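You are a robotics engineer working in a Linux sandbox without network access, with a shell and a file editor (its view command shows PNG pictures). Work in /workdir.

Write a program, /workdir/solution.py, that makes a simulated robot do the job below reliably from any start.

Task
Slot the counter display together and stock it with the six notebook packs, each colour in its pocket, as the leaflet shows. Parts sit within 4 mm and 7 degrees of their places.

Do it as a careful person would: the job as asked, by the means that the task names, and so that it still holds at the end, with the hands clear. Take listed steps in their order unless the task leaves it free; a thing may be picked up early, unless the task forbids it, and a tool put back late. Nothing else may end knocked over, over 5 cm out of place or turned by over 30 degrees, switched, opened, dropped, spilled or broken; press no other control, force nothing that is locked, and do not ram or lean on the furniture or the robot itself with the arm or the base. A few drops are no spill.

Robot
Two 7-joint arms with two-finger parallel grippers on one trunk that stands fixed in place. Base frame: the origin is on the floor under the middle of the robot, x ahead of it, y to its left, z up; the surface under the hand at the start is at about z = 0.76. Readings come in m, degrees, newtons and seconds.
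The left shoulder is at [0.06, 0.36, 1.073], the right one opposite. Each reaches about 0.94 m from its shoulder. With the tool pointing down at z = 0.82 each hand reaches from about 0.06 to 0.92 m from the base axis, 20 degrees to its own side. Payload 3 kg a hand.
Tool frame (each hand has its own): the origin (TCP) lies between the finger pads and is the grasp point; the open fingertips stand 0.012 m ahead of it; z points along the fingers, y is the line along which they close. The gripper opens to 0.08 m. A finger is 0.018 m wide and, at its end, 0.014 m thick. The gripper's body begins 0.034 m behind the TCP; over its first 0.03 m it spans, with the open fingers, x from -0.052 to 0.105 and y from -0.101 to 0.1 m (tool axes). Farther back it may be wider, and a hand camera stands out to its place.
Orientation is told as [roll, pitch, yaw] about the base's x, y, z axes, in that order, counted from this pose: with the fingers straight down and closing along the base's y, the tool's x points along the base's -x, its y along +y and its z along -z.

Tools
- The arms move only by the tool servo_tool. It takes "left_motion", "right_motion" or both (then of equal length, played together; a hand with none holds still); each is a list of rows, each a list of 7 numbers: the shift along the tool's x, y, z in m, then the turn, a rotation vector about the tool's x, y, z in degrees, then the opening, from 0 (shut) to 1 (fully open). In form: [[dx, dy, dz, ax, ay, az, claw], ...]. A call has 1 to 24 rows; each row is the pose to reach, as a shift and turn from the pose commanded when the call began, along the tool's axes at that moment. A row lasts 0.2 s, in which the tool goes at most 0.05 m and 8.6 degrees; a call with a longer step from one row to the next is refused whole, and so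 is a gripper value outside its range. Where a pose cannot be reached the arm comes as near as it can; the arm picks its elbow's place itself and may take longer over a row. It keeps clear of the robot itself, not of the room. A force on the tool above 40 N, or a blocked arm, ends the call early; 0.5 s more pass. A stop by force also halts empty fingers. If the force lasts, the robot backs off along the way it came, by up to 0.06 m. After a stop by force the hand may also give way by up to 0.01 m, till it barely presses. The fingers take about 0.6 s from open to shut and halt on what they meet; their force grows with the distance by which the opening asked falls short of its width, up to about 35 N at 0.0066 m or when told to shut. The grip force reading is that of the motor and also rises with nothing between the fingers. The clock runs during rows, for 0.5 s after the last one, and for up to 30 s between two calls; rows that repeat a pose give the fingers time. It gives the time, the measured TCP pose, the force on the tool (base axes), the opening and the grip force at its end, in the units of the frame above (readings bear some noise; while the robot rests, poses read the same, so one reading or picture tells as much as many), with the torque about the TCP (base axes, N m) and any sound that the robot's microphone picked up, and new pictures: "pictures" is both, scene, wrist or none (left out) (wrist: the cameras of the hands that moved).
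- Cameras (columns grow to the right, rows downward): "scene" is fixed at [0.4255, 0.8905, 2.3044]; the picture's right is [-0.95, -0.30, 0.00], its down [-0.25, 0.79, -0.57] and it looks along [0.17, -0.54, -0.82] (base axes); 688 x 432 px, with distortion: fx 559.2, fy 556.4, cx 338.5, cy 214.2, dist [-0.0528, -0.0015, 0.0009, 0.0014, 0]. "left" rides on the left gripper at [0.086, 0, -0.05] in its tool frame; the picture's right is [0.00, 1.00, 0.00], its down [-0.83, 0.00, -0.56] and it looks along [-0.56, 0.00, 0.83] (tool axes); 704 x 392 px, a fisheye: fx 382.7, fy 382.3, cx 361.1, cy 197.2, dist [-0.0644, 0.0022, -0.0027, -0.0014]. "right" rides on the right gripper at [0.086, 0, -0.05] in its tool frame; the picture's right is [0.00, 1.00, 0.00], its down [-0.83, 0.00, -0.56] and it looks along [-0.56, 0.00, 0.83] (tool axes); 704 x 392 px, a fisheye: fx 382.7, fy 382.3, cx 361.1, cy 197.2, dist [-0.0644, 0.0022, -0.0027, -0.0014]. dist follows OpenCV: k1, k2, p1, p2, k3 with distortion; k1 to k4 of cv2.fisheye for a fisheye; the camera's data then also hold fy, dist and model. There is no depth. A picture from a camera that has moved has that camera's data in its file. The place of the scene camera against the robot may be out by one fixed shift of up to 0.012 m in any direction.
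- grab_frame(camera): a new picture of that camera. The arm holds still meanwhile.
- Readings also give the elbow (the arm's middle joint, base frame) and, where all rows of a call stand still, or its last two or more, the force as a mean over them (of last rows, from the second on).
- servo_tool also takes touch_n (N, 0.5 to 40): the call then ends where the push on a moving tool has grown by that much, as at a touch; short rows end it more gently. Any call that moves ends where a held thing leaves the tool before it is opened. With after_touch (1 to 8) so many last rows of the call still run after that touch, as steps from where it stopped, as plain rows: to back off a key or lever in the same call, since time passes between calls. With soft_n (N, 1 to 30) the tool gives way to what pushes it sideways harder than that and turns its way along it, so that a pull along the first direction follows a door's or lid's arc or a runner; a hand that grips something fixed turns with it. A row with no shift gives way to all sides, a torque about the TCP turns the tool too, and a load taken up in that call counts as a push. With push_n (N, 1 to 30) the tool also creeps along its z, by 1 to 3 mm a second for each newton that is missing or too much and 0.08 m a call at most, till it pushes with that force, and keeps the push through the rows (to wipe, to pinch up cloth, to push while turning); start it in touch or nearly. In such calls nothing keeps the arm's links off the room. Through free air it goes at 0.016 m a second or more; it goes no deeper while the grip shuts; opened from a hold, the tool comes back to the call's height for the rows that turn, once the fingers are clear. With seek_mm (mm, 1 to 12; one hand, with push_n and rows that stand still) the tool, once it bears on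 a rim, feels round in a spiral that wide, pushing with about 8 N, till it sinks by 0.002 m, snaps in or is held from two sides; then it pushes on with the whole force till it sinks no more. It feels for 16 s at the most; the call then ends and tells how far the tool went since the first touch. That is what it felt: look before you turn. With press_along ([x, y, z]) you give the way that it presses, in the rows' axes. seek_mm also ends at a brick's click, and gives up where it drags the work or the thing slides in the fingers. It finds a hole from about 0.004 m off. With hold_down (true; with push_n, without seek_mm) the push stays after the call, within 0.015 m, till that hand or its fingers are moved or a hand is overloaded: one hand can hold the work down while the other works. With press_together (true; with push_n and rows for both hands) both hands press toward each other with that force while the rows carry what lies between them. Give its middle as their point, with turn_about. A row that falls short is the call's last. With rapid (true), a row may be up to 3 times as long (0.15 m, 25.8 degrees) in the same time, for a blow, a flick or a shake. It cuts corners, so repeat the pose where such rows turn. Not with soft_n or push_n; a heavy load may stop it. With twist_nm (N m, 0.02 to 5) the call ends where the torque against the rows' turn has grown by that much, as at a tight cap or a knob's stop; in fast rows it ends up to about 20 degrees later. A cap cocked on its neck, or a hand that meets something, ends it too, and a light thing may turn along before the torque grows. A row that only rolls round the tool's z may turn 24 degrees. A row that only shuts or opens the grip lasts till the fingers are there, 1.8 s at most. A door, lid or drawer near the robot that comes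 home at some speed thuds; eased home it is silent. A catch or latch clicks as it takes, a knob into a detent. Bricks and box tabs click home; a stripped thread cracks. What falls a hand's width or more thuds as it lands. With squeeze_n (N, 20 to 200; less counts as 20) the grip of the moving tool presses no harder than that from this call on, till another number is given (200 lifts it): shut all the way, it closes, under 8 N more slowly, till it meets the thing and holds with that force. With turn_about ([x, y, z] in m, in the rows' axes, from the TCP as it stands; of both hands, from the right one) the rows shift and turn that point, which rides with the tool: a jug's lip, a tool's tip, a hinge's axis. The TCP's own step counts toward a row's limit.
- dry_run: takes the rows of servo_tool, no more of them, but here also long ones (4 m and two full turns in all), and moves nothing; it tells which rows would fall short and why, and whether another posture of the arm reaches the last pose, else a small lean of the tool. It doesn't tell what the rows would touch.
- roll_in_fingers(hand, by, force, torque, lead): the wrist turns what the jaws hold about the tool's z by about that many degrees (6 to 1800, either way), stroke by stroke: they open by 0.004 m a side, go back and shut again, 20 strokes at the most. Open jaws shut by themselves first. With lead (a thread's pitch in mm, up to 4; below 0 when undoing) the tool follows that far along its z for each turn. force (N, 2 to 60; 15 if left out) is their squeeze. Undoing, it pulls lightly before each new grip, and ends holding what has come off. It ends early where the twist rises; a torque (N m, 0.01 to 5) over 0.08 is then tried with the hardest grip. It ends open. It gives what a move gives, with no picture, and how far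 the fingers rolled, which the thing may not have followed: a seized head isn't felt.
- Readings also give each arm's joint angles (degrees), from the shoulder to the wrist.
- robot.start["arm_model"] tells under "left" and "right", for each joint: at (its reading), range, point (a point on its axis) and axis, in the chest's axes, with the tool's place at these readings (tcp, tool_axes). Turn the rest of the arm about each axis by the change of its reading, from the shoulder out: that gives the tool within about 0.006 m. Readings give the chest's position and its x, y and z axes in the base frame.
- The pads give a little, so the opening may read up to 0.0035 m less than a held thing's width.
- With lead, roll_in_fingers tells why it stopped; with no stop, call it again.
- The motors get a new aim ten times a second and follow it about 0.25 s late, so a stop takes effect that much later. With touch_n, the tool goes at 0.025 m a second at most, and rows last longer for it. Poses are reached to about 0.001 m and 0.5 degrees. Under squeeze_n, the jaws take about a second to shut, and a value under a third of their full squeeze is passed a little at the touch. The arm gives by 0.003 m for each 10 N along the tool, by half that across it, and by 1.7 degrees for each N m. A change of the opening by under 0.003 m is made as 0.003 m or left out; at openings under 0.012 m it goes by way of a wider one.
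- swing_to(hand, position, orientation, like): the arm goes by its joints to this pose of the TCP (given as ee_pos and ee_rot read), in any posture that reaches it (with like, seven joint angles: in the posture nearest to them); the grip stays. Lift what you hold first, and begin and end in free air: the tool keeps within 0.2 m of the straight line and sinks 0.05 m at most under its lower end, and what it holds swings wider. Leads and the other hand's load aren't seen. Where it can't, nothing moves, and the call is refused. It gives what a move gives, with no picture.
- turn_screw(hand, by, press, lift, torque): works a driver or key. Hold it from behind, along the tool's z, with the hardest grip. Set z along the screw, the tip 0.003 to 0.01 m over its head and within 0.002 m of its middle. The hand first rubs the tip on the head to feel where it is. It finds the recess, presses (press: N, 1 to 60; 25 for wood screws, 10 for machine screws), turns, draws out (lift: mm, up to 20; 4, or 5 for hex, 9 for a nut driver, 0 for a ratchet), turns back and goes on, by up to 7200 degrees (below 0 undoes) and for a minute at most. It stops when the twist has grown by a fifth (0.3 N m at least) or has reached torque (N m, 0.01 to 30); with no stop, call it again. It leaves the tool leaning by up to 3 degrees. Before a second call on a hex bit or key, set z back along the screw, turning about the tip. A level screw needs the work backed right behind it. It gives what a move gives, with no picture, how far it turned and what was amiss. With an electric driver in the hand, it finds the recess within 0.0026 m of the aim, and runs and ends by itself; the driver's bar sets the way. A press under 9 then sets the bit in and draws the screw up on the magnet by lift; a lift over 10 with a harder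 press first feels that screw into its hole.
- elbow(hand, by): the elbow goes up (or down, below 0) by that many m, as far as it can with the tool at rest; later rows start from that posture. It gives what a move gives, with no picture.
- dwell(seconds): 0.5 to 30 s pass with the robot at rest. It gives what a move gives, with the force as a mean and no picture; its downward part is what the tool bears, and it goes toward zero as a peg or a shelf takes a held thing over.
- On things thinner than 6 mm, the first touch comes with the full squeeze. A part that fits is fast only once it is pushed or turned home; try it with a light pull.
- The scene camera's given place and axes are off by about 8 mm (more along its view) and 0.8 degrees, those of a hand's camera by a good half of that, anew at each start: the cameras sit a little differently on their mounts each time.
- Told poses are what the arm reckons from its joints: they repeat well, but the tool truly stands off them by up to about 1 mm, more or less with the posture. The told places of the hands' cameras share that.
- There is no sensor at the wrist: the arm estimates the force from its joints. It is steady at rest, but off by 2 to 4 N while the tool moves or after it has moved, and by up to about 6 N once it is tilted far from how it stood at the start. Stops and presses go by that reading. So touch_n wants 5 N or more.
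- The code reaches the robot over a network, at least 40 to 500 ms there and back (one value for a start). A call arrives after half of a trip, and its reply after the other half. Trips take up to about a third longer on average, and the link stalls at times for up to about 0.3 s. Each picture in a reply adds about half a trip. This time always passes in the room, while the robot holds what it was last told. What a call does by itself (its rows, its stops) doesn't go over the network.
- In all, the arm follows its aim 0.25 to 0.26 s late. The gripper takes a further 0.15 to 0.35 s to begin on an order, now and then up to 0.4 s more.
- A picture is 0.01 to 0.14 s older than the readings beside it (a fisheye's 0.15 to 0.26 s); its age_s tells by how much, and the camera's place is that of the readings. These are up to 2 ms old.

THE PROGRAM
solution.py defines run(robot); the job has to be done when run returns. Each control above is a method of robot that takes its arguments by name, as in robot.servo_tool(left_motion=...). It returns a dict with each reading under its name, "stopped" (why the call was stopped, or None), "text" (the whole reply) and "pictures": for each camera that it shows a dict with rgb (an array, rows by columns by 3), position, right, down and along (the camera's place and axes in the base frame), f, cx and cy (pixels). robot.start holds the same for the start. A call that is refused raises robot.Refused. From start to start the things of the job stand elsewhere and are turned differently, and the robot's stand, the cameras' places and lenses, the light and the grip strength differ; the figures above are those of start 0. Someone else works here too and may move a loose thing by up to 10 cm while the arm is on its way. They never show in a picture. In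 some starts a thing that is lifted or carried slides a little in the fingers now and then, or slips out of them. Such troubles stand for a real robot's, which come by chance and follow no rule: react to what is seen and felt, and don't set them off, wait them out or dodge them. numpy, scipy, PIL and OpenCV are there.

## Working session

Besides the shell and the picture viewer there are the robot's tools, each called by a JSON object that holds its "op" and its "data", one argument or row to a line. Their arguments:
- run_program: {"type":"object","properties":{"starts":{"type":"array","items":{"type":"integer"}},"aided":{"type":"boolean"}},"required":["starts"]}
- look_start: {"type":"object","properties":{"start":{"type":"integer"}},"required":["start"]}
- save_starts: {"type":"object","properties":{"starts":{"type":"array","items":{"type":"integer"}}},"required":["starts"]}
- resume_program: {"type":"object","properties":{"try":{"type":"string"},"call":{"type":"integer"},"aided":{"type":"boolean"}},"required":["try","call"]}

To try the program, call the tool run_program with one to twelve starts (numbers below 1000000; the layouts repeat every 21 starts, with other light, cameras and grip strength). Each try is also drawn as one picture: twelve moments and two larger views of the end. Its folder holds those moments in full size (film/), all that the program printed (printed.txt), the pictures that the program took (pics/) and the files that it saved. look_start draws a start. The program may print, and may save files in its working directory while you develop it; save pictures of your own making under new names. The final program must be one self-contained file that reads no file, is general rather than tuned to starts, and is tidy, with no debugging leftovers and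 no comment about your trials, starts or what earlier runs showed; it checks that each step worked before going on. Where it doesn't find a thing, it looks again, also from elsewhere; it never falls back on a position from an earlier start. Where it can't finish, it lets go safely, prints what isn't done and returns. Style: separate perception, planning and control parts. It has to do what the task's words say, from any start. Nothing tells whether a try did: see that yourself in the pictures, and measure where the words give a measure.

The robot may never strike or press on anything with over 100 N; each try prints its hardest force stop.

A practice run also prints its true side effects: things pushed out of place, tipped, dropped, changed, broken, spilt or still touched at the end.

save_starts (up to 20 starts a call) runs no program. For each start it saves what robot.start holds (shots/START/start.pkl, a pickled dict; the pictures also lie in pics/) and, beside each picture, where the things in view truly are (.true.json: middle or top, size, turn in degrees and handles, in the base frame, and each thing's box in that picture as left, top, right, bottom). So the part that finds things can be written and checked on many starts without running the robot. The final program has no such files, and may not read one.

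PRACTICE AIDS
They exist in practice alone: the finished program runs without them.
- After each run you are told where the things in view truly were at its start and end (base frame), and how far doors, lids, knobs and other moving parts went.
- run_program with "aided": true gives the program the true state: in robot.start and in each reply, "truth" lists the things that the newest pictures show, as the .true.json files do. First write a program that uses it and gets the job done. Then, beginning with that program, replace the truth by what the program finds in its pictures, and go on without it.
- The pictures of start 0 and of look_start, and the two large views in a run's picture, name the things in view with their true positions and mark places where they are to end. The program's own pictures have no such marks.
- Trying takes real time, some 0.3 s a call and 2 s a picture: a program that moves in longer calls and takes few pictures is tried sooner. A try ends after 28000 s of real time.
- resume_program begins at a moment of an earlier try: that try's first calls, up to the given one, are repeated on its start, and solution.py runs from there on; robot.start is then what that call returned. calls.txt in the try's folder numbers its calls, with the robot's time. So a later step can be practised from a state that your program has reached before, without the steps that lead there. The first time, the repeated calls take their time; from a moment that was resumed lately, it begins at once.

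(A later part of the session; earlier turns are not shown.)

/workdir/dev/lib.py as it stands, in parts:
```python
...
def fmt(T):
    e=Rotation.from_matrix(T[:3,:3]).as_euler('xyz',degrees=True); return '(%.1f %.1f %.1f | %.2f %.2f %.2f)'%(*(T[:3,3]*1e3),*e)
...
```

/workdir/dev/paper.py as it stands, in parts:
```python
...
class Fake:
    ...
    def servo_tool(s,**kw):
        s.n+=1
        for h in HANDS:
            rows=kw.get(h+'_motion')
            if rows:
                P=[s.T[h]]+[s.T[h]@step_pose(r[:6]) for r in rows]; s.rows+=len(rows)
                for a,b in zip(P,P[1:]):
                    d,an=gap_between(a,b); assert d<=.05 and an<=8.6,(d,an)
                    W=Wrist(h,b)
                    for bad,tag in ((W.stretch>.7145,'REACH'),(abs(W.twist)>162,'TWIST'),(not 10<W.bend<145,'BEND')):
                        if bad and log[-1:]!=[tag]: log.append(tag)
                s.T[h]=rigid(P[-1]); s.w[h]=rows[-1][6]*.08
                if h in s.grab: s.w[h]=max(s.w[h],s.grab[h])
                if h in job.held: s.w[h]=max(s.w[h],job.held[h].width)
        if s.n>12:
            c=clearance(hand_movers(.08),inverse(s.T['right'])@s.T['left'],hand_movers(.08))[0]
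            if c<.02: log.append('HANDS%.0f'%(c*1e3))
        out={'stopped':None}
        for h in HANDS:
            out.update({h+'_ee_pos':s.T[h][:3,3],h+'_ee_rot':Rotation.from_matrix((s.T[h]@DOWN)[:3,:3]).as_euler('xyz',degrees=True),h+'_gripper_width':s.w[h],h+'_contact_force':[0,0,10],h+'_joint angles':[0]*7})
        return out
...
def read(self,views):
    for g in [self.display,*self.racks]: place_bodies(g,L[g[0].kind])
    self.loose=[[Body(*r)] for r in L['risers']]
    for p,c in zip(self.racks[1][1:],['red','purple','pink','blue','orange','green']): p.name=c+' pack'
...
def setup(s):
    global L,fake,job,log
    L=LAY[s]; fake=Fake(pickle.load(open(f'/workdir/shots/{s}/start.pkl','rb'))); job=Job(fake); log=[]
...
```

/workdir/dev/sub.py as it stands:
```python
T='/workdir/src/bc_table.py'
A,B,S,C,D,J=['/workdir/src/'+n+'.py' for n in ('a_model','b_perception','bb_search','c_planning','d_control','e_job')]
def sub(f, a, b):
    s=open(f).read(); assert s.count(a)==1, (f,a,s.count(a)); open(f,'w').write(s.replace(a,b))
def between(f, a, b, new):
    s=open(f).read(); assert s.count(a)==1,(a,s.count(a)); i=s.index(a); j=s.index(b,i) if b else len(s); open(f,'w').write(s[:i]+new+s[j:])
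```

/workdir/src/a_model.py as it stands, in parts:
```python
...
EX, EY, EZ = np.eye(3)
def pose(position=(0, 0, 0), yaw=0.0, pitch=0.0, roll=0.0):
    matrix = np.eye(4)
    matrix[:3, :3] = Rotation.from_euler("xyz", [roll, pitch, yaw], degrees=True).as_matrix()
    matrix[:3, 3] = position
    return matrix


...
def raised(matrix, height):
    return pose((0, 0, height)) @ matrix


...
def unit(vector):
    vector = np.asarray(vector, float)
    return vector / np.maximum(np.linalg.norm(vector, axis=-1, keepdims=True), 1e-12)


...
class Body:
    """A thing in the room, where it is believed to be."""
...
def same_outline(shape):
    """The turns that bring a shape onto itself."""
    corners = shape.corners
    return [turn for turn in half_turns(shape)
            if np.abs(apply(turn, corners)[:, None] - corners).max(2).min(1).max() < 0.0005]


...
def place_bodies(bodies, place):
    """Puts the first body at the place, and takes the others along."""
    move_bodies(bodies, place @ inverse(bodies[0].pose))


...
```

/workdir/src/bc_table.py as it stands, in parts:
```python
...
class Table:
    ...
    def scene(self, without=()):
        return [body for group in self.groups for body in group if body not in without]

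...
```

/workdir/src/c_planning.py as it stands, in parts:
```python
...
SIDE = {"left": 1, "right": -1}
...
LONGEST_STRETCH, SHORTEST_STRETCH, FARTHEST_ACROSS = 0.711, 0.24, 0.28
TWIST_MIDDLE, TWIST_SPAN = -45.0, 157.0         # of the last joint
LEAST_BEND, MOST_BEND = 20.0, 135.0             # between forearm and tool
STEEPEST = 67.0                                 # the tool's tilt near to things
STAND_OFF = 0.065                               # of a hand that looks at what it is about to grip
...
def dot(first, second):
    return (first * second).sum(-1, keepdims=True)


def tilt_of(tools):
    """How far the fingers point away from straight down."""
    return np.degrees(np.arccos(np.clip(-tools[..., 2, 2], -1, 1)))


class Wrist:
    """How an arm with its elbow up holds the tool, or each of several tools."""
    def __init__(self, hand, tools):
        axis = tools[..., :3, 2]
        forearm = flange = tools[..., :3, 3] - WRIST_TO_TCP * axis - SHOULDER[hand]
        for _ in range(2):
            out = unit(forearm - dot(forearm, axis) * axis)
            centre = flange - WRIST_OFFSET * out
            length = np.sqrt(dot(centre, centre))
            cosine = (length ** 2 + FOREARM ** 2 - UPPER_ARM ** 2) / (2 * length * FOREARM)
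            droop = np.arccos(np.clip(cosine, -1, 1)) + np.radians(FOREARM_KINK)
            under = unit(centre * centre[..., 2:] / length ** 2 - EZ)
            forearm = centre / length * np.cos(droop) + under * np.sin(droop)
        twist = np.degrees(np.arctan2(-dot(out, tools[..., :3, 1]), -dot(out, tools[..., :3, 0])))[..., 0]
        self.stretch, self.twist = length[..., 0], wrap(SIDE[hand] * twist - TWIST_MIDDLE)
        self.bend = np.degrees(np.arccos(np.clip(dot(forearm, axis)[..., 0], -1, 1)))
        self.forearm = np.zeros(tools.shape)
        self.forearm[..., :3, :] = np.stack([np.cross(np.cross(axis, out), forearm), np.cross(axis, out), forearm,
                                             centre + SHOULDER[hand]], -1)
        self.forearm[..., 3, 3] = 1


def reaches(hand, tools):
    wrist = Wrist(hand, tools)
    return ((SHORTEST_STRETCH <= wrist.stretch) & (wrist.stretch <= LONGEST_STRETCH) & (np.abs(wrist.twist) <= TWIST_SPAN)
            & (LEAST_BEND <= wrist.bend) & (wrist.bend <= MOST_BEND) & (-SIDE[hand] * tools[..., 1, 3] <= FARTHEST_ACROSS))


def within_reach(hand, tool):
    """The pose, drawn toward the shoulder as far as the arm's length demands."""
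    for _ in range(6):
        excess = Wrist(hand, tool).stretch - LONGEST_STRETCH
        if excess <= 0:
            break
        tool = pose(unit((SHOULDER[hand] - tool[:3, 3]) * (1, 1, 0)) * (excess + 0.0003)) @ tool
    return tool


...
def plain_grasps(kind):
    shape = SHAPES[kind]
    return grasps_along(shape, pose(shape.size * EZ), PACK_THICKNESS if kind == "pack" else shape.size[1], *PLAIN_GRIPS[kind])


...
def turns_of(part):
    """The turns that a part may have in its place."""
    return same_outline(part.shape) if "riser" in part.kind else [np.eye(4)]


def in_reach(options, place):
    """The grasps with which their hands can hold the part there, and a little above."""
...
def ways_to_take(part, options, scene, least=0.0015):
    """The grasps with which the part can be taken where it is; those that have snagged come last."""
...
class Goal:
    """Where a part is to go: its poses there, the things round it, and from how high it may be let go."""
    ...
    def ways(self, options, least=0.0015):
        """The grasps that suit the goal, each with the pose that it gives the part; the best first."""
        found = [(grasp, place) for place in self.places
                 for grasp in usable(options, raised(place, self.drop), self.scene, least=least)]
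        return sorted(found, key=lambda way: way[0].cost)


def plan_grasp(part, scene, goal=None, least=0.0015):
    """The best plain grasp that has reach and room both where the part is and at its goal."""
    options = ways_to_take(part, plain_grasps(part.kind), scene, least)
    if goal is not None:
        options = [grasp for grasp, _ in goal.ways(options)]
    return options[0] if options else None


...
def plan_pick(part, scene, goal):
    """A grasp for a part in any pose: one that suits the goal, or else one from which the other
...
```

```bash
cd /workdir/dev && python - <<'EOF'
exec(open('/workdir/dev/lib.py').read())
st=pickle.load(open('/workdir/shots/0/start.pkl','rb'))
for j in st['arm_model']['left']['joints'] if 'joints' in st['arm_model']['left'] else st['arm_model']['left']: print(j)
print(st['arm_model']['left'])
EOF
grep -h "unwind\|TRAVEL FAIL" ../runs/02[3-6]*/log.txt | cut -c1-330 | head -30; head -c 1500 ../runs/026_start7/calls.txt
```

```text
at
range
point
axis
slides
tcp
tool_axes
{'at': [6.2, -1.84, 2.57, 117.33, 0.09, 64.5, 8.71], 'range': [[-164.0, 164.0], [-99.0, 99.0], [-164.0, 164.0], [6.0, 174.0], [-164.0, 164.0], [-33.0, 179.0], [-209.0, 119.0]], 'point': [[0.06, 0.36, 0.0], [0.06, 0.36, 0.0], [0.0499, 0.3611, 0.3158], [0.1314, 0.3485, 0.3185], [0.5091, 0.2904, 0.2277], [0.5091, 0.2904, 0.2277], [0.5961, 0.2771, 0.1207]], 'axis': [[0.0, 0.0, -1.0], [0.108, 0.9942, 0.0], [0.0319, -0.0035, -0.9995], [0.1524, 0.9883, 0.0014], [-0.8922, 0.137, 0.4304], [0.1518, 0.9884, 0.0001], [-0.0002, 0.0, 1.0]], 'slides': [False, False, False, False, False, False, False], 'tcp': [0.5961, 0.2771, 0.0207], 'tool_axes': [[-1.0, 0.0004, -0.0002], [0.0004, 1.0, 0.0], [0.0002, 0.0, -1.0]]}
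[ 540  987.3]   unwind left [28.6, -50.4, -54.2, 146.0, -40.7, 74.0, 0.5] -> [13.5, -38.9, -42.8, 147.5, -28.0, 66.0, -10.1] 1.4s
[ 553 1016.4] TRAVEL FAIL left (380.0 570.0 1060.0 | 0.00 0.00 0.00) -> (422.9 140.0 1178.8 | 0.00 0.00 -45.00) at (420.3 161.9 1178.6 | 0.10 -0.10 -42.70) q [13.6, -39.0, -42.8, 147.5, -28.1, 65.9, -10.0] -> [40.5, -27.4, -9.6, 130.0, -4.6, 77.0, -9.7] wrist (np.float64(0.3528674532799869), np.float64(-33.27488798483492)) (np.f
[ 581 1059.0]   unwind right [-76.9, -37.6, 40.2, 147.7, 25.9, 65.1, -54.4] -> [13.2, -38.9, -42.7, 147.5, -27.7, 65.8, -10.3] 4.3s
[ 614 1120.7]   unwind right [107.6, 35.1, -144.0, 148.1, 22.6, 63.7, -52.0] -> [13.5, -39.1, -42.9, 147.6, -27.9, 65.9, -10.2] 4.0s
[ 625 1142.8]   unwind left [14.6, -39.5, -43.6, 147.2, -28.6, 66.5, -9.3] -> [13.6, -38.9, -42.8, 147.3, -27.9, 66.2, -9.9] 1.0s
[ 687 1246.8]   unwind left [11.8, -38.4, -41.4, 147.5, -26.5, 65.7, -11.2] -> [10.8, -37.5, -40.6, 147.6, -25.7, 65.0, -11.9] 1.1s
[ 845 1500.2] TRAVEL FAIL right (889.6 -316.0 1042.2 | 0.03 18.05 -175.51) -> (610.6 0.3 1062.5 | -0.00 18.00 -1.34) at (748.8 -158.0 1062.7 | -0.10 -0.80 91.10) q [5.2, 48.1, -3.9, 55.7, 4.0, 58.2, -183.0] -> [28.2, 32.9, -16.8, 74.2, 10.2, 73.9, -79.9] wrist (np.float64(0.6968888983225241), np.float64(-181.76058843136025)) (np
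[1064 1797.6] TRAVEL FAIL right (612.4 -0.1 1021.3 | -1.61 18.23 -1.40) -> (611.2 -1.5 988.0 | -1.15 17.99 -2.16) at (614.6 -1.7 1007.0 | -1.50 17.20 -2.30) q [43.3, 34.6, -17.9, 75.5, 17.4, 88.7, 25.2] -> [43.4, 34.4, -17.6, 77.9, 17.0, 85.3, 25.6] wrist (np.float64(0.654795526832089), np.float64(29.544063386691903)) (np.float6
[1070 1804.2] TRAVEL FAIL right (611.0 -1.2 1015.8 | -1.13 17.99 -2.17) -> (607.5 -5.1 986.6 | -0.48 15.16 -2.16) at (611.6 -3.1 1007.8 | -0.10 15.80 -2.00) q [43.2, 33.8, -17.3, 77.7, 17.3, 86.7, 25.7] -> [43.5, 31.8, -17.1, 82.0, 16.7, 81.8, 25.3] wrist (np.float64(0.6493894877602734), np.float64(29.89437610610429)) (np.float6
[ 100  253.4]   unwind right [-60.4, -31.6, 25.7, 148.4, 15.0, 61.4, -45.7] -> [13.3, -39.1, -42.7, 147.6, -27.8, 65.7, -10.1] 3.8s
[ 190  441.7]   unwind left [-148.3, 54.0, 124.1, 145.6, -43.6, 76.6, 3.0] -> [13.5, -39.0, -42.8, 147.5, -27.8, 65.9, -10.3] 6.3s
[ 257  574.8] TRAVEL FAIL left (564.6 340.3 810.5 | -0.15 0.06 -98.07) -> (564.7 340.2 845.5 | -0.15 0.06 -98.07) at (564.5 339.8 841.8 | -0.20 0.20 -98.00) q [37.7, 25.5, -32.0, 134.3, 29.5, 27.1, -116.5] -> [40.5, 20.7, -35.8, 135.4, 24.1, 30.0, -112.6] wrist (np.float64(0.42117002686461263), np.float64(-95.63346103194249)) (n
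[  64  164.7]   unwind left [-62.6, -32.0, 27.5, 148.2, 16.1, 62.1, -46.5] -> [13.5, -39.1, -42.8, 147.5, -28.1, 65.8, -9.9] 3.8s
[ 369  703.6]   unwind right [-68.3, -33.5, 32.6, 147.9, 19.7, 63.1, -49.5] -> [13.2, -39.1, -42.7, 147.7, -27.8, 65.6, -10.1] 4.0s
[  42  110.2]   unwind right [-87.0, -43.5, 48.3, 146.7, 33.4, 69.0, -61.3] -> [13.2, -39.0, -42.5, 147.6, -28.0, 65.7, -9.9] 3.6s
[ 214  438.2]   unwind left [-148.5, 53.7, 124.2, 145.6, -43.1, 76.4, 2.6] -> [13.5, -38.8, -42.8, 147.3, -27.8, 66.1, -9.9] 5.9s
[  44  109.1] TRAVEL FAIL right (522.9 -192.4 823.8 | -0.07 0.10 33.56) -> (515.0 -271.0 804.0 | 0.00 0.00 0.00) at (514.7 -270.6 805.5 | 0.10 0.10 0.20) q [-27.6, 25.5, 43.3, 136.5, -37.0, 29.8, 12.6] -> [-27.8, 22.0, 33.8, 142.0, -32.5, 22.7, 34.2] wrist (np.float64(0.40676743095409507), np.float64(-13.403001158974519)) (np.fl
[  81  196.1]   unwind right [-148.5, 53.3, 124.2, 145.4, -42.7, 76.4, 2.6] -> [8.2, -36.3, -38.3, 147.7, -24.1, 64.5, -13.2] 7.0s
[ 223  464.2]   unwind left [-149.2, 52.5, 124.5, 145.5, -42.2, 75.6, 2.1] -> [13.5, -38.9, -42.7, 147.4, -28.0, 65.9, -10.0] 6.1s
[ 453  872.2] TRAVEL FAIL left (691.9 371.7 893.8 | 0.28 -0.07 -85.35) -> (543.9 61.3 1025.0 | -0.00 -0.00 -88.04) at (656.5 298.2 1049.5 | 0.40 0.00 -85.80) q [0.8, 26.7, -2.0, 109.1, 1.4, 43.9, -87.3] -> [4.7, 9.7, 1.2, 109.5, -0.3, 60.4, -79.7] wrist (np.float64(0.5436505798322172), np.float64(-86.49024986440651)) (np.float64
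[ 134  289.6]   unwind left [-82.3, -40.1, 44.7, 147.1, 29.4, 67.0, -57.6] -> [13.4, -38.9, -42.8, 147.5, -27.8, 65.9, -10.2] 3.6s
[ 145  345.4]   unwind left [-62.6, -32.4, 27.3, 148.7, 16.6, 61.6, -46.7] -> [13.7, -38.9, -43.0, 147.3, -27.7, 66.2, -10.0] 3.5s
[ 381  871.3] TRAVEL FAIL left (840.7 431.2 924.5 | 0.18 0.13 -87.54) -> (577.2 107.8 1079.0 | -0.00 0.00 -88.04) at (825.8 430.4 1052.7 | 0.20 0.20 -87.50) q [144.6, -80.2, -98.5, 51.1, -77.3, 89.5, -72.5] -> [147.0, -70.9, -95.1, 45.2, -73.0, 99.8, -74.7] wrist (np.float64(0.6976507279876915), np.float64(-92.67300558959525)) (
[  76  169.1] TRAVEL FAIL right (614.8 -244.6 854.1 | -0.07 20.00 66.51) -> (510.0 -448.6 834.0 | 0.00 20.00 180.00) at (525.4 -416.8 978.4 | -2.20 16.00 162.70) q [1.6, 28.3, 15.0, 112.5, -27.4, 56.4, -32.3] -> [-115.0, 35.6, 105.3, 147.2, -58.2, 40.4, -129.4] wrist (np.float64(0.5275886952568549), np.float64(-35.81889606159706
[  90  209.2]   unwind right [-147.9, 54.0, 123.8, 145.3, -43.4, 77.0, 3.0] -> [13.0, -38.6, -42.5, 147.4, -27.4, 65.8, -10.4] 6.8s
[ 148  358.3]   unwind right [-60.6, -31.8, 25.6, 148.6, 15.3, 61.4, -46.0] -> [13.1, -38.8, -42.4, 147.6, -27.8, 65.7, -10.4] 3.4s
[ 804 1675.4] TRAVEL FAIL right (789.5 -473.2 907.5 | -0.15 -0.09 88.88) -> (789.4 -473.2 942.5 | -0.15 -0.09 88.88) at (789.1 -473.3 942.5 | -0.30 -0.30 89.20) q [-11.5, 44.0, 3.6, 77.4, -2.6, 58.5, -96.7] -> [-11.7, 41.5, 3.8, 76.4, -2.5, 62.0, -96.8] wrist (np.float64(0.6509997440697095), np.float64(-97.79909372088142)) (np.f
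[ 185  426.1] TRAVEL FAIL left (800.9 203.8 942.3 | -0.06 0.03 84.67) -> (585.7 -57.3 961.4 | 0.00 -2.50 -178.30) at (678.0 56.8 1110.8 | -0.90 0.70 -64.10) q [23.2, 47.4, -17.4, 68.1, 13.9, 66.4, 90.4] -> [23.1, 25.8, 3.9, 76.7, -1.5, 78.6, -37.1] wrist (np.float64(0.6732600764342704), np.float64(96.55286567005066)) (np.float64
[  59  126.2]   unwind left [106.2, 36.1, -142.6, 147.9, 23.7, 64.2, -53.2] -> [13.9, -39.2, -43.2, 147.3, -28.1, 66.3, -9.7] 4.6s
[ 105  220.8]   unwind right [-63.8, -32.9, 28.4, 148.6, 17.2, 61.9, -47.4] -> [13.1, -39.0, -42.6, 147.7, -27.7, 65.6, -10.1] 3.3s
1 1.4 s servo_tool
2 2.7 s servo_tool
3 4.2 s servo_tool
4 5.7 s servo_tool
5 5.8 s grab_frame
6 8.3 s servo_tool
7 8.5 s grab_frame
8 11.8 s servo_tool
9 14.4 s servo_tool
10 14.6 s grab_frame
11 16.3 s servo_tool
12 16.5 s grab_frame
13 18.4 s servo_tool
14 18.6 s grab_frame
15 19.7 s servo_tool
16 24.3 s servo_tool
17 24.7 s grab_frame
18 26.9 s servo_tool
19 28.2 s servo_tool
20 30.6 s servo_tool
21 31.7 s servo_tool
22 33.8 s servo_tool
23 35.8 s servo_tool
24 39.6 s servo_tool
25 43.8 s servo_tool
26 45.5 s servo_tool
27 47.2 s servo_tool
28 49.7 s servo_tool
29 53.9 s servo_tool
30 54.4 s grab_frame
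31 56.6 s servo_tool
32 58.0 s servo_tool
33 60.3 s servo_tool
34 61.5 s servo_tool
35 63.6 s servo_tool
36 65.6 s servo_tool
37 69.1 s servo_tool
38 73.2 s servo_tool
39 74.8 s servo_tool
40 76.5 s servo_tool
41 80.1 s servo_tool
42 85.7 s servo_tool
43 87.8 s servo_tool
44 88.3 s grab_frame
45 90.3 s servo_tool
46 91.5 s servo_tool
47 92.8 s servo_tool
48 95.1 s servo_tool
49 96.3 s servo_tool
50 97.6 s servo_tool
51 99.0 s servo_tool
52 102.2 s servo_tool
53 104.1 s servo_tool
54 108.3 s servo_tool
55 112.3 s servo_tool
56 114.4 s servo_tool
57 116.3 s servo_tool
58 121.6 s servo_tool
59 126.2 s swing_to
60 127.9 s servo_tool
61 133.4 s servo_tool
62 135.4 s servo_tool
63 136.8 s servo_tool
64 137.2 s grab_frame
65 139.2 s servo_tool
66 140.6 s servo_tool
67 141.1 s grab_frame
68 143.0 s servo_tool
69 145.2 s servo_tool
70 150.5 s servo_tool
71 152.3 s servo_tool
72 152.
```

```bash
cd /workdir && python - <<'EOF'
exec(open('/workdir/dev/sub.py').read())
sub(C, '''LEAST_BEND, MOST_BEND = 20.0, 135.0             # between forearm and tool
''', '''LEAST_BEND, MOST_BEND = 20.0, 135.0             # between the forearm and a tilted tool
MOST_ROLL = 115.0                               # of the forearm
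''')
sub(C, '''        self.forearm = np.zeros(tools.shape)
''', '''        self.roll = np.degrees(np.arccos(np.clip(dot(unit(np.cross(forearm, axis)), unit(np.cross(EZ, centre)))[..., 0], -1, 1)))
        self.forearm = np.zeros(tools.shape)
''')
between(C, 'def reaches(hand, tools):', 'def within_reach', '''def reaches(hand, tools):
    wrist = Wrist(hand, tools)
    easy = (tilt_of(tools) < 25) | (LEAST_BEND <= wrist.bend) & (wrist.bend <= MOST_BEND) & (wrist.roll <= MOST_ROLL)
    return (easy & (SHORTEST_STRETCH <= wrist.stretch) & (wrist.stretch <= LONGEST_STRETCH)
            & (np.abs(wrist.twist) <= TWIST_SPAN) & (-SIDE[hand] * tools[..., 1, 3] <= FARTHEST_ACROSS))


''')
sub('/workdir/dev/paper.py', "(not 10<W.bend<145,'BEND')", "(tilt_of(b)>25 and not (10<W.bend<145 and W.roll<140),'BEND')")
EOF
cat > dev/pp.sh <<'EOF'
cd /workdir/dev
F='s/panel:l57d40/P/g; s/lowris/lr/g; s/tallri/tr/g; s/ calls.*pics//; s/priceb/b1/; s/lowboa/b2/; s/highbo/b3/; s/tallbo/b4/; s/header/H/g; s/bluepa/k1/; s/orange/k2/; s/redpac/k3/; s/greenp/k4/; s/pinkpa/k5/; s/purple/k6/'
(python paper.py 0 1 2 3 4 5 6 7 8 9 > /tmp/p1 2>&1 &  python paper.py 10 11 12 13 14 15 16 17 18 19 >/tmp/p2 2>&1; wait); cat /tmp/p1 /tmp/p2 | sed -e "$F" | cut -c1-560
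EOF
time bash dev/pp.sh
```

```text
0 [ 0.53 -0.05] tr:r0d40 lr:l0d24 dr20 turn77 turn36 turn21 P P S55/0[ lr:l0d13 b1:l0d13 ] P priceb:l-68d13 b2:l-68d13 b3:l-68d40 b4:l-35d40 S55/0[ H:l0d40 ] lr:l0d24 v101 lr:l0d24 v101 tr:r0d40 v117 tr:r0d40 v117 k1:r12d36 k2:r-12d36p15u v7 k3:r0d18 k4:r24d36 v8 k5:r0d36 v8 k6:r0d36 v8 post:r0d40p18uc-2.0 post:r0d40p18uc-2.1 H:l0d40 | 494 15s
1 [ 0.53 -0.06] lr:r0d13 lr:l0d13 dr20 P P S65/0[ lr:l0d13 b1:l0d13 ] P priceb:l-68d13 b2:l-68d13 b3:l-68d40 b4:l-35d40 S65/0[ H:l0d40 ] lr:l0d24 v101 lr:r0d13 v90 tr:r0d40 v117 tr:r0d40 v117 k1:r34d36 k2:r0d36 k3:r0d18 k4:r0d36 v8 k5:r0d36 v8 k6:r0d36 v8 S40/9[ TROUBLE the post cannot be gripped where it is | 410 11s
2 [ 0.53 -0.06] tr:r0d40 tr:r0d40 lr:l0d13 dr20 NOTURN turn-33 tr:r0d40 tr:r0d40 turn-68 turn-65 turn-9 P P P b1:l-68d13 b2:l-68d13 b3:l-68d40 S45/0[ H:l0d40 ] b4:l-35d40 S45/0[ dl11 NUDGE40 H:l0d40 ] lr:l0d24 v101 lr:l0d24 v101 tr:r0d40 v117 tr:r0d40 v117 k1:r0d36 k2:r-34d36 k3:r0d36 v8 k4:r0d36 v8 k5:r0d36 v8 k6:r0d36 v8 post:r0d40p12uc-2.2 post:r0d40p18uc-2.0 H:l0d40 | 540 18s
3 [ 0.53 -0.07] tr:r0d40 lr:r0d24 dr20 P P S55/0[ b1:l0d13 ] P priceb:l-68d13 b2:l-68d13 b3:l-68d40 b4:l-35d40 S55/0[ H:l0d40 ] lr:r0d24 v101 lr:l0d24 v101 tr:r0d40 v117 tr:r0d40 v117 k1:r0d18 k2:r34d36 k3:r12d36 v8 k4:r0d36 v8 k5:r0d36 v8 k6:r0d36 v8 S40/20[ post:r0d40p30dc0.8 ] post:r0d40p18uc-2.0 post:r0d40p24uc-1.8 H:l0d40 | 465 12s
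4 [0.53 0.03] tr:r0d40 lr:l0d13 dl20 P P S55/0[ lr:l0d13 b1:l0d13 ] P priceb:l-68d13 b2:l-68d13 b3:l-68d40 b4:l-35d40 S55/0[ H:l0d40 ] lr:l0d24 v101 lr:l0d24 v101 tr:l15d40 v117 tr:r0d40 v117 k1:r24d36 k2:r12d36 k3:r0d36 v8 k4:r34d36p30d v11 k5:r0d36 v8 k6:r0d36 v8 post:r0d40p12uc-2.1 post:r0d40p12uc-2.3 H:l0d40 | 468 12s
5 [ 0.53 -0.  ] tr:l0d40 lr:l-30d24 lr:r-39d12p40uc6.5 dr20 turn-56 turn-32 P P S55/0[ tr:l0d40 b1:l0d13 ] P priceb:l-68d13 b2:l-68d13 b3:l-68d40 b4:l-35d40 S55/0[ H:l0d40 ] lr:r0d24 v101 lr:l0d13 v90 tr:l0d40 v117 tr:r0d40 v117 k1:r12d36 k2:r-12d36p15u v7 k3:r0d18 k4:r34d36 v8 k5:r0d36 v8 k6:r0d36 v8 post:r0d40p18uc-1.9 post:r0d40p24uc-1.8 H:l0d40 | 503 17s
6 [ 0.53 -0.1 ] tr:r0d40 lr:l0d24 lr:l0d24 dr20 turn19 turn8 P P S55/0[ lr:l0d24 b1:l0d13 ] P priceb:l-68d13 b2:l-68d13 b3:l-68d40 b4:l-35d40 S55/0[ H:l0d40 ] lr:l0d24 v101 lr:l0d24 v101 tr:r0d40 v117 tr:r0d40 v117 k1:r0d18 k2:r-12d18p15u k3:r0d36 v8 k4:r12d36 v8 k5:r0d36 v8 k6:r0d36 v8 post:r0d40p18uc-2.1 post:r0d40p24uc-1.8 H:l0d40 | 496 14s
7 [ 0.53 -0.06] tr:r0d40 lr:r0d24 lr:r0d24p20u dr20 NOTURN turn-12 tr:l0d40 P P P b1:l-68d13 b2:l-68d13 b3:l-68d40 S35/0[ H:l0d40 ] b4:l-35d40 S35/0[ H:l0d40 ] lr:r0d24 v101 lr:r0d24 v101 tr:r0d40 v117 tr:l0d40 v117 k1:r0d18 k2:r0d36 k3:r12d36 v8 TROUBLE the green pack cannot be gripped where it is | 372 11s
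8 [ 0.53 -0.02] lr:l0d24 lr:r0d24 dr20 P P S55/0[ lr:l-39d12p20dc2.1 TWIST b1:l0d13 ] P priceb:l-68d13 b2:l-68d13 b3:l-68d40 b4:l-35d40 S55/0[ H:l0d40 ] lr:l-30d13 v90 lr:r-30d13 v90 tr:r0d40 v117 tr:r0d40 v117 k1:r0d36 k2:r0d36 k3:r0d18 k4:r0d36 v8 k5:r0d36 v8 k6:r0d36 v8 post:r0d40p30uc-0.8 post:r0d40p30uc-1.1 H:l0d40 | 466 15s
9 [ 0.53 -0.06] tr:r0d40 lr:r0d24 dr20 turn-12 P P S65/0[ lr:l0d24 b1:l0d13 ] P priceb:l-68d13 b2:l-68d13 b3:l-68d40 b4:l-35d40 S65/0[ H:l0d40 ] lr:r0d24 v101 lr:l0d24 v101 tr:r0d40 v117 tr:r0d40 v117 k1:r0d18 k2:r0d18 k3:r24d36 v8 k4:r0d36 v8 k5:r0d36 v8 k6:r0d36 v8 S40/20[ post:r0d40p24uc-1.3 ] post:r0d40p18uc-2.0 post:r0d40p18uc-2.1 H:l0d40 | 488 12s
10 [0.53 0.07] tr:r0d40 lr:l0d24 dl20 turn-14 P P S65/0[ lr:l15d13 b1:l0d13 ] P priceb:l-68d13 b2:l-68d13 b3:l-68d40 b4:l-35d40 S65/0[ H:l0d40 ] lr:l0d24 v101 lr:l0d24 v101 tr:r0d40 v117 tr:r0d40 v117 k1:r0d18 k2:r12d36 k3:r24d36 v8 k4:r0d36 v8 k5:r0d36 v8 k6:r0d36 v8 post:r0d40p24uc-1.5 post:r0d40p30uc-1.1 H:l0d40 | 477 13s
11 [ 0.53 -0.09] tr:r0d40 lr:l0d24 lr:l0d24 TROUBLE the tall riser cannot be gripped where it is | 45 4s
12 [0.53 0.03] tr:r0d40 lr:l0d24 lr:l0d24 dl20 turn10 P P S65/0[ lr:l0d24 b1:l0d13 ] P priceb:l-68d13 b2:l-68d13 b3:l-68d40 b4:l-35d40 S65/0[ H:l0d40 ] lr:l0d24 v101 lr:l0d24 v101 tr:r0d40 v117 tr:r0d40 v117 k1:r12d36 k2:r0d36 k3:r0d36 v8 k4:r0d36 v8 k5:r0d36 v8 k6:r0d36 v8 S40/20[ TROUBLE the post cannot be gripped where it is | 434 12s
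13 [0.53 0.04] tr:l0d40 lr:r0d24 lr:l0d13 dl20 P P P b1:l-68d13 b2:l-68d13 b3:l-68d40 S25/0[ H:l0d40 ] b4:l-35d40 lr:r0d24 v101 lr:l0d13 v90 TWIST tr:l-30d40p20d v119 tr:r15d40 v117 k1:r0d18 k2:r0d18 k3:r0d36 v8 k4:r0d36 v8 k5:r0d36 v8 k6:r0d36 v8 S40/20[ post:r0d40p36uc-0.3 ] post:r0d40p24uc-1.6 post:r0d40p24uc-1.8 H:l0d40 | 464 11s
14 [0.53 0.05] tr:l0d40 lr:r0d24 lr:r0d24 tr:r39d24p50uc5.3 OVER tr:l-19d38p59d tr:l0d38 tr:l0d38 tr:l0d38 tr:l0d38 tr:l0d38 tr:l0d38 tr:l0d38 tr:l0d38 TROUBLE the risers could not be set aside | 169 24s
15 [ 0.53 -0.08] tr:r0d40 lr:l0d24 lr:r0d13p20u dr20 P P S45/0[ lr:l0d24 b1:l0d13 ] P priceb:l-68d13 b2:l-68d13 b3:l-68d40 b4:l-35d40 S45/0[ H:l0d40 ] lr:l0d24 v101 lr:r15d24 v101 tr:r15d40 v117 tr:r0d40 v117 k1:r0d18 k2:r0d36 k3:r24d36 v8 k4:r0d36 v8 k5:r0d36 v8 k6:r0d36 v8 post:r0d40p24uc-1.8 S40/13[ post:r0d40p30dc0.6 ] post:r0d40p18uc-2.1 H:l0d40 | 489 12s
16 [ 0.53 -0.07] tr:r0d40 lr:l0d13 lr:r0d24 dr20 turn6 P P S65/0[ lr:l0d13 b1:l0d13 ] P priceb:l-68d13 b2:l-68d13 b3:l-68d40 b4:l-35d40 S65/0[ H:l0d40 ] lr:l0d24 v101 lr:l0d24 v101 tr:r0d40 v117 tr:r0d40 v117 k1:r0d36 k2:r0d36 k3:r0d36 v8 k4:r0d36 v8 k5:r0d36 v8 k6:r0d36 v8 post:r0d40p18dc-0.0 S40/20[ post:r0d40p30dc0.5 ] post:r0d40p12uc-2.3 H:l0d40 | 495 15s
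17 [0.53 0.05] lr:r0d24 dl20 turn-50 turn-9 P P S55/0[ lr:l0d24 b1:l0d13 ] P priceb:l-68d13 b2:l-68d13 b3:l-68d40 b4:l-35d40 S55/0[ H:l0d40 ] lr:l0d24 v101 lr:r0d24 v101 tr:r0d40 v117 tr:r0d40 v117 k1:r0d18 k2:r24d36 k3:r0d36 v8 k4:r0d36 v8 k5:r0d36 v8 k6:r0d36 v8 S40/15[ post:r0d40p30uc-1.1 ] post:r0d40p18uc-1.8 post:r0d40p18uc-2.0 H:l0d40 | 481 12s
18 [0.53 0.03] lr:l0d24 lr:r0d24 dr11 NUDGE120 dl20 P P P b1:l-68d13 b2:l-68d13 b3:l-68d40 S25/0[ H:l0d40 ] b4:l-35d40 lr:l-30d24 v101 lr:r-30d13p20d TWIST v92 tr:r0d40 v117 tr:r-30d40 v117 k1:r0d18 k2:r0d36 k3:r0d18 k4:r0d36 v8 k5:r0d36 v8 k6:r0d36 v8 S40/20[ TROUBLE the post cannot be gripped where it is | 389 9s
19 [ 0.53 -0.1 ] tr:r0d40 lr:l0d24 lr:l0d24 dr20 P P S75/0[ lr:l0d24 b1:l0d13 ] P priceb:l-68d13 b2:l-68d13 b3:l-68d40 b4:l-35d40 S75/0[ H:l0d40 ] lr:l0d24 v101 lr:r-30d13p20d v92 tr:r0d40 v117 tr:r30d40 v117 k1:r0d18 k2:r0d36 k3:r34d36 v8 k4:r24d36 v8 k5:r0d36 v8 k6:r0d36 v8 post:r0d40p24uc-1.8 post:r0d40p24uc-1.8 H:l0d40 | 485 13s
real	2m16.921s
user	4m10.752s
sys	0m0.385s
```

```bash
cd /workdir/dev && cat > t13.py <<'EOF'
import sys; sys.argv=sys.argv[:1]; __name__='x'
exec(open('/workdir/dev/paper.py').read())
for s in range(20):
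    setup(s); tb=job.table; tb.read(None); tb.loose=[]
    place_bodies(tb.display,pose((0.53,-0.03,0.76),-90))
    rack=tb.racks[1]; home=rack[0].pose; out=[]
    for pull in np.arange(0,0.1,0.01):
        place_bodies(rack,home@pose((0,-pull,0)))
        n=[len(ways_to_take(p,[g for g in plain_grasps('pack') if g.hand=='right' and tilt_of(g.grip)<20],tb.scene())) for p in rack[1:]]
        if pull==0: out.append(n)
        if min(n)>0: out.append((round(pull,3),n)); break
    place_bodies(rack,home)
    # posts
    for st in job.steps[:17]:
        k='pack' if 'pack' in st.name else st.name
        tb.display.append(Body(k,tb.display[0].pose@st.place))
    del rack[1:]
    res=[]
    for p in tb.racks[2][1:]:
        for st in job.steps[17:19]:
            g=Goal(p,tb.display[0].pose@st.place,tb.scene()); g.places.append(g.places[0]@pose(yaw=180))
            a=plan_grasp(p,tb.scene(),g); b=plan_pick(p,tb.scene(),g)
            res.append('%s'%('-' if b is None else ('P' if a is not None else 'D' if g.ways([b]) else 'H')+'%.0f/z%.0f'%(tilt_of(p.pose@b.grip),b.grip[2,3]*1e3)))
    print(s,fmt(tb.racks[2][0].pose),out,res,flush=True)
EOF
python t13.py
```

```text
0 (894.6 -356.0 760.0 | 0.00 0.00 -87.00) [[47, 74, 33, 63, 30, 39], (np.float64(0.0), [47, 74, 33, 63, 30, 39])] ['P18/z226', 'P18/z226', 'P18/z226', 'P18/z226']
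1 (970.0 -366.0 760.0 | 0.00 0.00 -99.00) [[44, 84, 34, 58, 79, 58], (np.float64(0.0), [44, 84, 34, 58, 79, 58])] ['-', 'P48/z226', 'P42/z242', 'P42/z226']
2 (886.9 -377.8 760.0 | -0.00 0.00 -78.38) [[76, 70, 77, 80, 18, 94], (np.float64(0.0), [76, 70, 77, 80, 18, 94])] ['P12/z226', 'P12/z226', 'P18/z226', 'P18/z226']
3 (939.4 -437.0 760.0 | 0.00 0.00 -68.40) [[87, 55, 47, 35, 54, 67], (np.float64(0.0), [87, 55, 47, 35, 54, 67])] ['P30/z226', 'P30/z226', '-', 'P48/z226']
4 (872.2 -313.9 760.0 | -0.00 -0.00 -89.68) [[52, 73, 68, 77, 53, 0], (np.float64(0.03), [64, 75, 55, 75, 53, 79])] ['P12/z226', 'P12/z226', 'P12/z226', 'P12/z226']
5 (900.3 -341.9 760.0 | -0.00 0.00 -98.81) [[69, 94, 69, 55, 29, 24], (np.float64(0.0), [69, 94, 69, 55, 29, 24])] ['P24/z226', 'P24/z226', 'P18/z226', 'P18/z226']
6 (900.0 -400.0 760.0 | 0.00 0.00 -110.00) [[94, 64, 57, 29, 12, 18], (np.float64(0.0), [94, 64, 57, 29, 12, 18])] ['P24/z226', 'P24/z226', 'P18/z226', 'P18/z226']
7 (918.6 -445.9 760.0 | 0.00 -0.00 -110.08) [[94, 94, 60, 38, 56, 0], (np.float64(0.01), [94, 94, 28, 77, 80, 6])] ['P30/z226', 'P30/z226', 'P24/z226', 'P24/z226']
8 (936.8 -293.4 760.0 | -0.00 -0.00 -90.92) [[45, 54, 32, 29, 84, 62], (np.float64(0.0), [45, 54, 32, 29, 84, 62])] ['P30/z226', 'P30/z226', 'P30/z226', 'P30/z226']
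9 (933.0 -388.0 760.0 | 0.00 0.00 -115.00) [[24, 36, 26, 28, 29, 36], (np.float64(0.0), [24, 36, 26, 28, 29, 36])] ['P42/z242', 'P42/z226', 'P24/z226', 'P24/z226']
10 (925.0 -288.0 760.0 | -0.00 0.00 -87.58) [[49, 27, 21, 34, 34, 93], (np.float64(0.0), [49, 27, 21, 34, 34, 93])] ['P30/z226', 'P30/z226', 'P24/z226', 'P24/z226']
11 (898.7 -373.7 760.0 | 0.00 0.00 -62.17) [[83, 70, 92, 88, 4, 94], (np.float64(0.0), [83, 70, 92, 88, 4, 94])] ['P12/z226', 'P12/z226', 'P30/z226', 'P30/z226']
12 (965.9 -251.2 760.0 | 0.00 -0.00 -63.56) [[75, 72, 67, 79, 75, 94], (np.float64(0.0), [75, 72, 67, 79, 75, 94])] ['P42/z242', 'P42/z226', '-', '-']
13 (955.6 -285.8 760.0 | 0.00 0.00 -110.10) [[78, 28, 28, 32, 36, 94], (np.float64(0.0), [78, 28, 28, 32, 36, 94])] ['-', '-', 'P36/z242', 'P36/z226']
14 (887.5 -271.2 760.0 | 0.00 0.00 -80.55) [[75, 37, 29, 31, 10, 89], (np.float64(0.0), [75, 37, 29, 31, 10, 89])] ['P18/z226', 'P18/z226', 'P18/z226', 'P18/z226']
15 (930.0 -400.0 760.0 | 0.00 0.00 -80.00) [[53, 28, 60, 67, 70, 94], (np.float64(0.0), [53, 28, 60, 67, 70, 94])] ['P24/z226', 'P24/z226', 'P30/z226', 'P30/z226']
16 (906.8 -420.4 760.0 | 0.00 0.00 -66.93) [[94, 84, 81, 90, 81, 83], (np.float64(0.0), [94, 84, 81, 90, 81, 83])] ['P18/z226', 'P18/z226', 'P30/z226', 'P30/z226']
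17 (938.9 -266.1 760.0 | 0.00 0.00 -98.96) [[75, 45, 28, 53, 36, 92], (np.float64(0.0), [75, 45, 28, 53, 36, 92])] ['P42/z242', 'P42/z226', 'P30/z226', 'P30/z226']
18 (993.3 -298.0 760.0 | 0.00 0.00 -55.39) [[40, 28, 31, 36, 78, 94], (np.float64(0.0), [40, 28, 31, 36, 78, 94])] ['-', '-', '-', '-']
19 (910.0 -430.0 760.0 | 0.00 0.00 -100.00) [[55, 94, 32, 31, 56, 12], (np.float64(0.0), [55, 94, 32, 31, 56, 12])] ['P24/z226', 'P24/z226', 'P24/z226', 'P24/z226']
```

```bash
cd /workdir/dev && python - <<'EOF'
exec(open('/workdir/dev/sub.py').read())
sub(C, '''    return same_outline(part.shape) if "riser" in part.kind else [np.eye(4)]''', '''    return same_outline(part.shape) if part.kind in ("low riser", "tall riser", "post") else [np.eye(4)]''')
EOF
cat > t14.py <<'EOF'
import sys; sys.argv=sys.argv[:1]; __name__='x'
exec(open('/workdir/dev/paper.py').read())
for s in (18,12,1):
    setup(s); tb=job.table; tb.read(None); tb.loose=[]; del tb.racks[1][1:]
    for p in tb.racks[2][1:]:
        print(s,fmt(p.pose))
        gs=[g for g in plain_grasps('post') if g.hand=='right']
        r=in_reach(gs,p.pose); print('  reach',[(int(tilt_of(p.pose@g.grip)),g.depth) for g in r]); print('  ways',[(int(tilt_of(p.pose@g.grip)),g.depth) for g in ways_to_take(p,gs,tb.scene())])
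        for g in gs:
            T=p.pose@g.grip; w=Wrist('right',T)
            if w.stretch<0.73 and g.depth<0.03: print('    %.0f st %.3f/%.3f tw %.0f bend %.0f roll %.0f'%(tilt_of(T),w.stretch,Wrist('right',raised(T,0.035)).stretch,w.twist,w.bend,w.roll))
EOF
python t14.py; python - <<'EOF'
import json,glob
for s in (1,12,13,18):
    for f in glob.glob(f'/workdir/shots/{s}/pics/*scene*.true.json'):
        d=json.load(open(f)); d=d if isinstance(d,list) else d.get('things',d)
        print(s,[ (t['name'],t.get('middle') or t.get('top')) for t in d if 'post' in t['name']])
EOF
```

```text
18 (970.6 -265.0 766.0 | 0.00 -0.00 34.61)
  reach []
  ways []
    66 st 0.716/0.714 tw -57 bend 29 roll 67
    60 st 0.714/0.713 tw -41 bend 31 roll 57
    54 st 0.714/0.714 tw -25 bend 34 roll 47
    48 st 0.718/0.719 tw -11 bend 40 roll 36
    42 st 0.726/0.729 tw -0 bend 48 roll 28
    42 st 0.726/0.729 tw 180 bend 48 roll 28
    48 st 0.718/0.719 tw 169 bend 40 roll 36
    54 st 0.714/0.714 tw 155 bend 34 roll 47
    60 st 0.714/0.713 tw 139 bend 31 roll 57
    66 st 0.716/0.714 tw 123 bend 29 roll 67
18 (1016.0 -330.9 766.0 | 0.00 -0.00 34.61)
  reach []
  ways []
12 (948.0 -215.3 766.0 | -0.00 -0.00 26.44)
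  reach [(48, 0.04), (42, 0.04), (48, 0.024), (42, 0.024)]
  ways [(42, 0.04), (48, 0.04), (42, 0.024), (48, 0.024)]
    66 st 0.720/0.718 tw -80 bend 23 roll 40
    60 st 0.712/0.707 tw -55 bend 20 roll 40
    54 st 0.700/0.697 tw -26 bend 20 roll 39
    48 st 0.697/0.697 tw -4 bend 24 roll 32
    42 st 0.703/0.705 tw 9 bend 32 roll 23
    36 st 0.714/0.717 tw 17 bend 42 roll 16
    30 st 0.728/0.732 tw 22 bend 56 roll 11
    30 st 0.728/0.732 tw -158 bend 56 roll 11
    36 st 0.714/0.717 tw -163 bend 42 roll 16
    42 st 0.703/0.705 tw -171 bend 32 roll 23
    48 st 0.697/0.697 tw 176 bend 24 roll 32
    54 st 0.700/0.697 tw 154 bend 20 roll 39
    60 st 0.712/0.707 tw 125 bend 20 roll 40
    66 st 0.720/0.718 tw 100 bend 23 roll 40
12 (983.7 -287.0 766.0 | -0.00 -0.00 26.44)
  reach []
  ways []
    66 st 0.723/0.721 tw -52 bend 25 roll 52
    60 st 0.719/0.717 tw -31 bend 27 roll 45
    54 st 0.718/0.718 tw -12 bend 30 roll 38
    48 st 0.722/0.723 tw 4 bend 38 roll 29
    48 st 0.722/0.723 tw -176 bend 38 roll 29
    54 st 0.718/0.718 tw 168 bend 30 roll 38
    60 st 0.719/0.717 tw 149 bend 27 roll 45
    66 st 0.723/0.721 tw 128 bend 25 roll 52
1 (976.3 -326.5 766.0 | 0.00 0.00 -9.00)
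  reach [(48, 0.04), (48, 0.04), (48, 0.024), (48, 0.024)]
  ways [(48, 0.04), (48, 0.024), (48, 0.04), (48, 0.024)]
    60 st 0.721/0.713 tw 127 bend 21 roll 17
    54 st 0.706/0.704 tw 92 bend 17 roll 27
    48 st 0.708/0.709 tw 75 bend 24 roll 20
    42 st 0.716/0.718 tw 66 bend 35 roll 14
    36 st 0.728/0.731 tw 62 bend 47 roll 10
    36 st 0.728/0.731 tw -118 bend 47 roll 10
    42 st 0.716/0.718 tw -114 bend 35 roll 14
    48 st 0.708/0.709 tw -105 bend 24 roll 20
    54 st 0.706/0.704 tw -88 bend 17 roll 27
    60 st 0.721/0.713 tw -53 bend 21 roll 17
1 (963.7 -405.5 766.0 | 0.00 0.00 -9.00)
  reach [(42, 0.04), (42, 0.04), (42, 0.024), (42, 0.024)]
  ways [(42, 0.04), (42, 0.024), (42, 0.04), (42, 0.024)]
    54 st 0.694/0.691 tw 85 bend 11 roll 14
    48 st 0.694/0.695 tw 66 bend 18 roll 13
    42 st 0.702/0.705 tw 59 bend 28 roll 9
    36 st 0.714/0.718 tw 55 bend 40 roll 6
    30 st 0.729/0.733 tw 53 bend 54 roll 4
    30 st 0.729/0.733 tw -127 bend 54 roll 4
    36 st 0.714/0.718 tw -125 bend 40 roll 6
    42 st 0.702/0.705 tw -121 bend 28 roll 9
    48 st 0.694/0.695 tw -114 bend 18 roll 13
    54 st 0.694/0.691 tw -95 bend 11 roll 14
1 []
12 []
13 []
18 []
```

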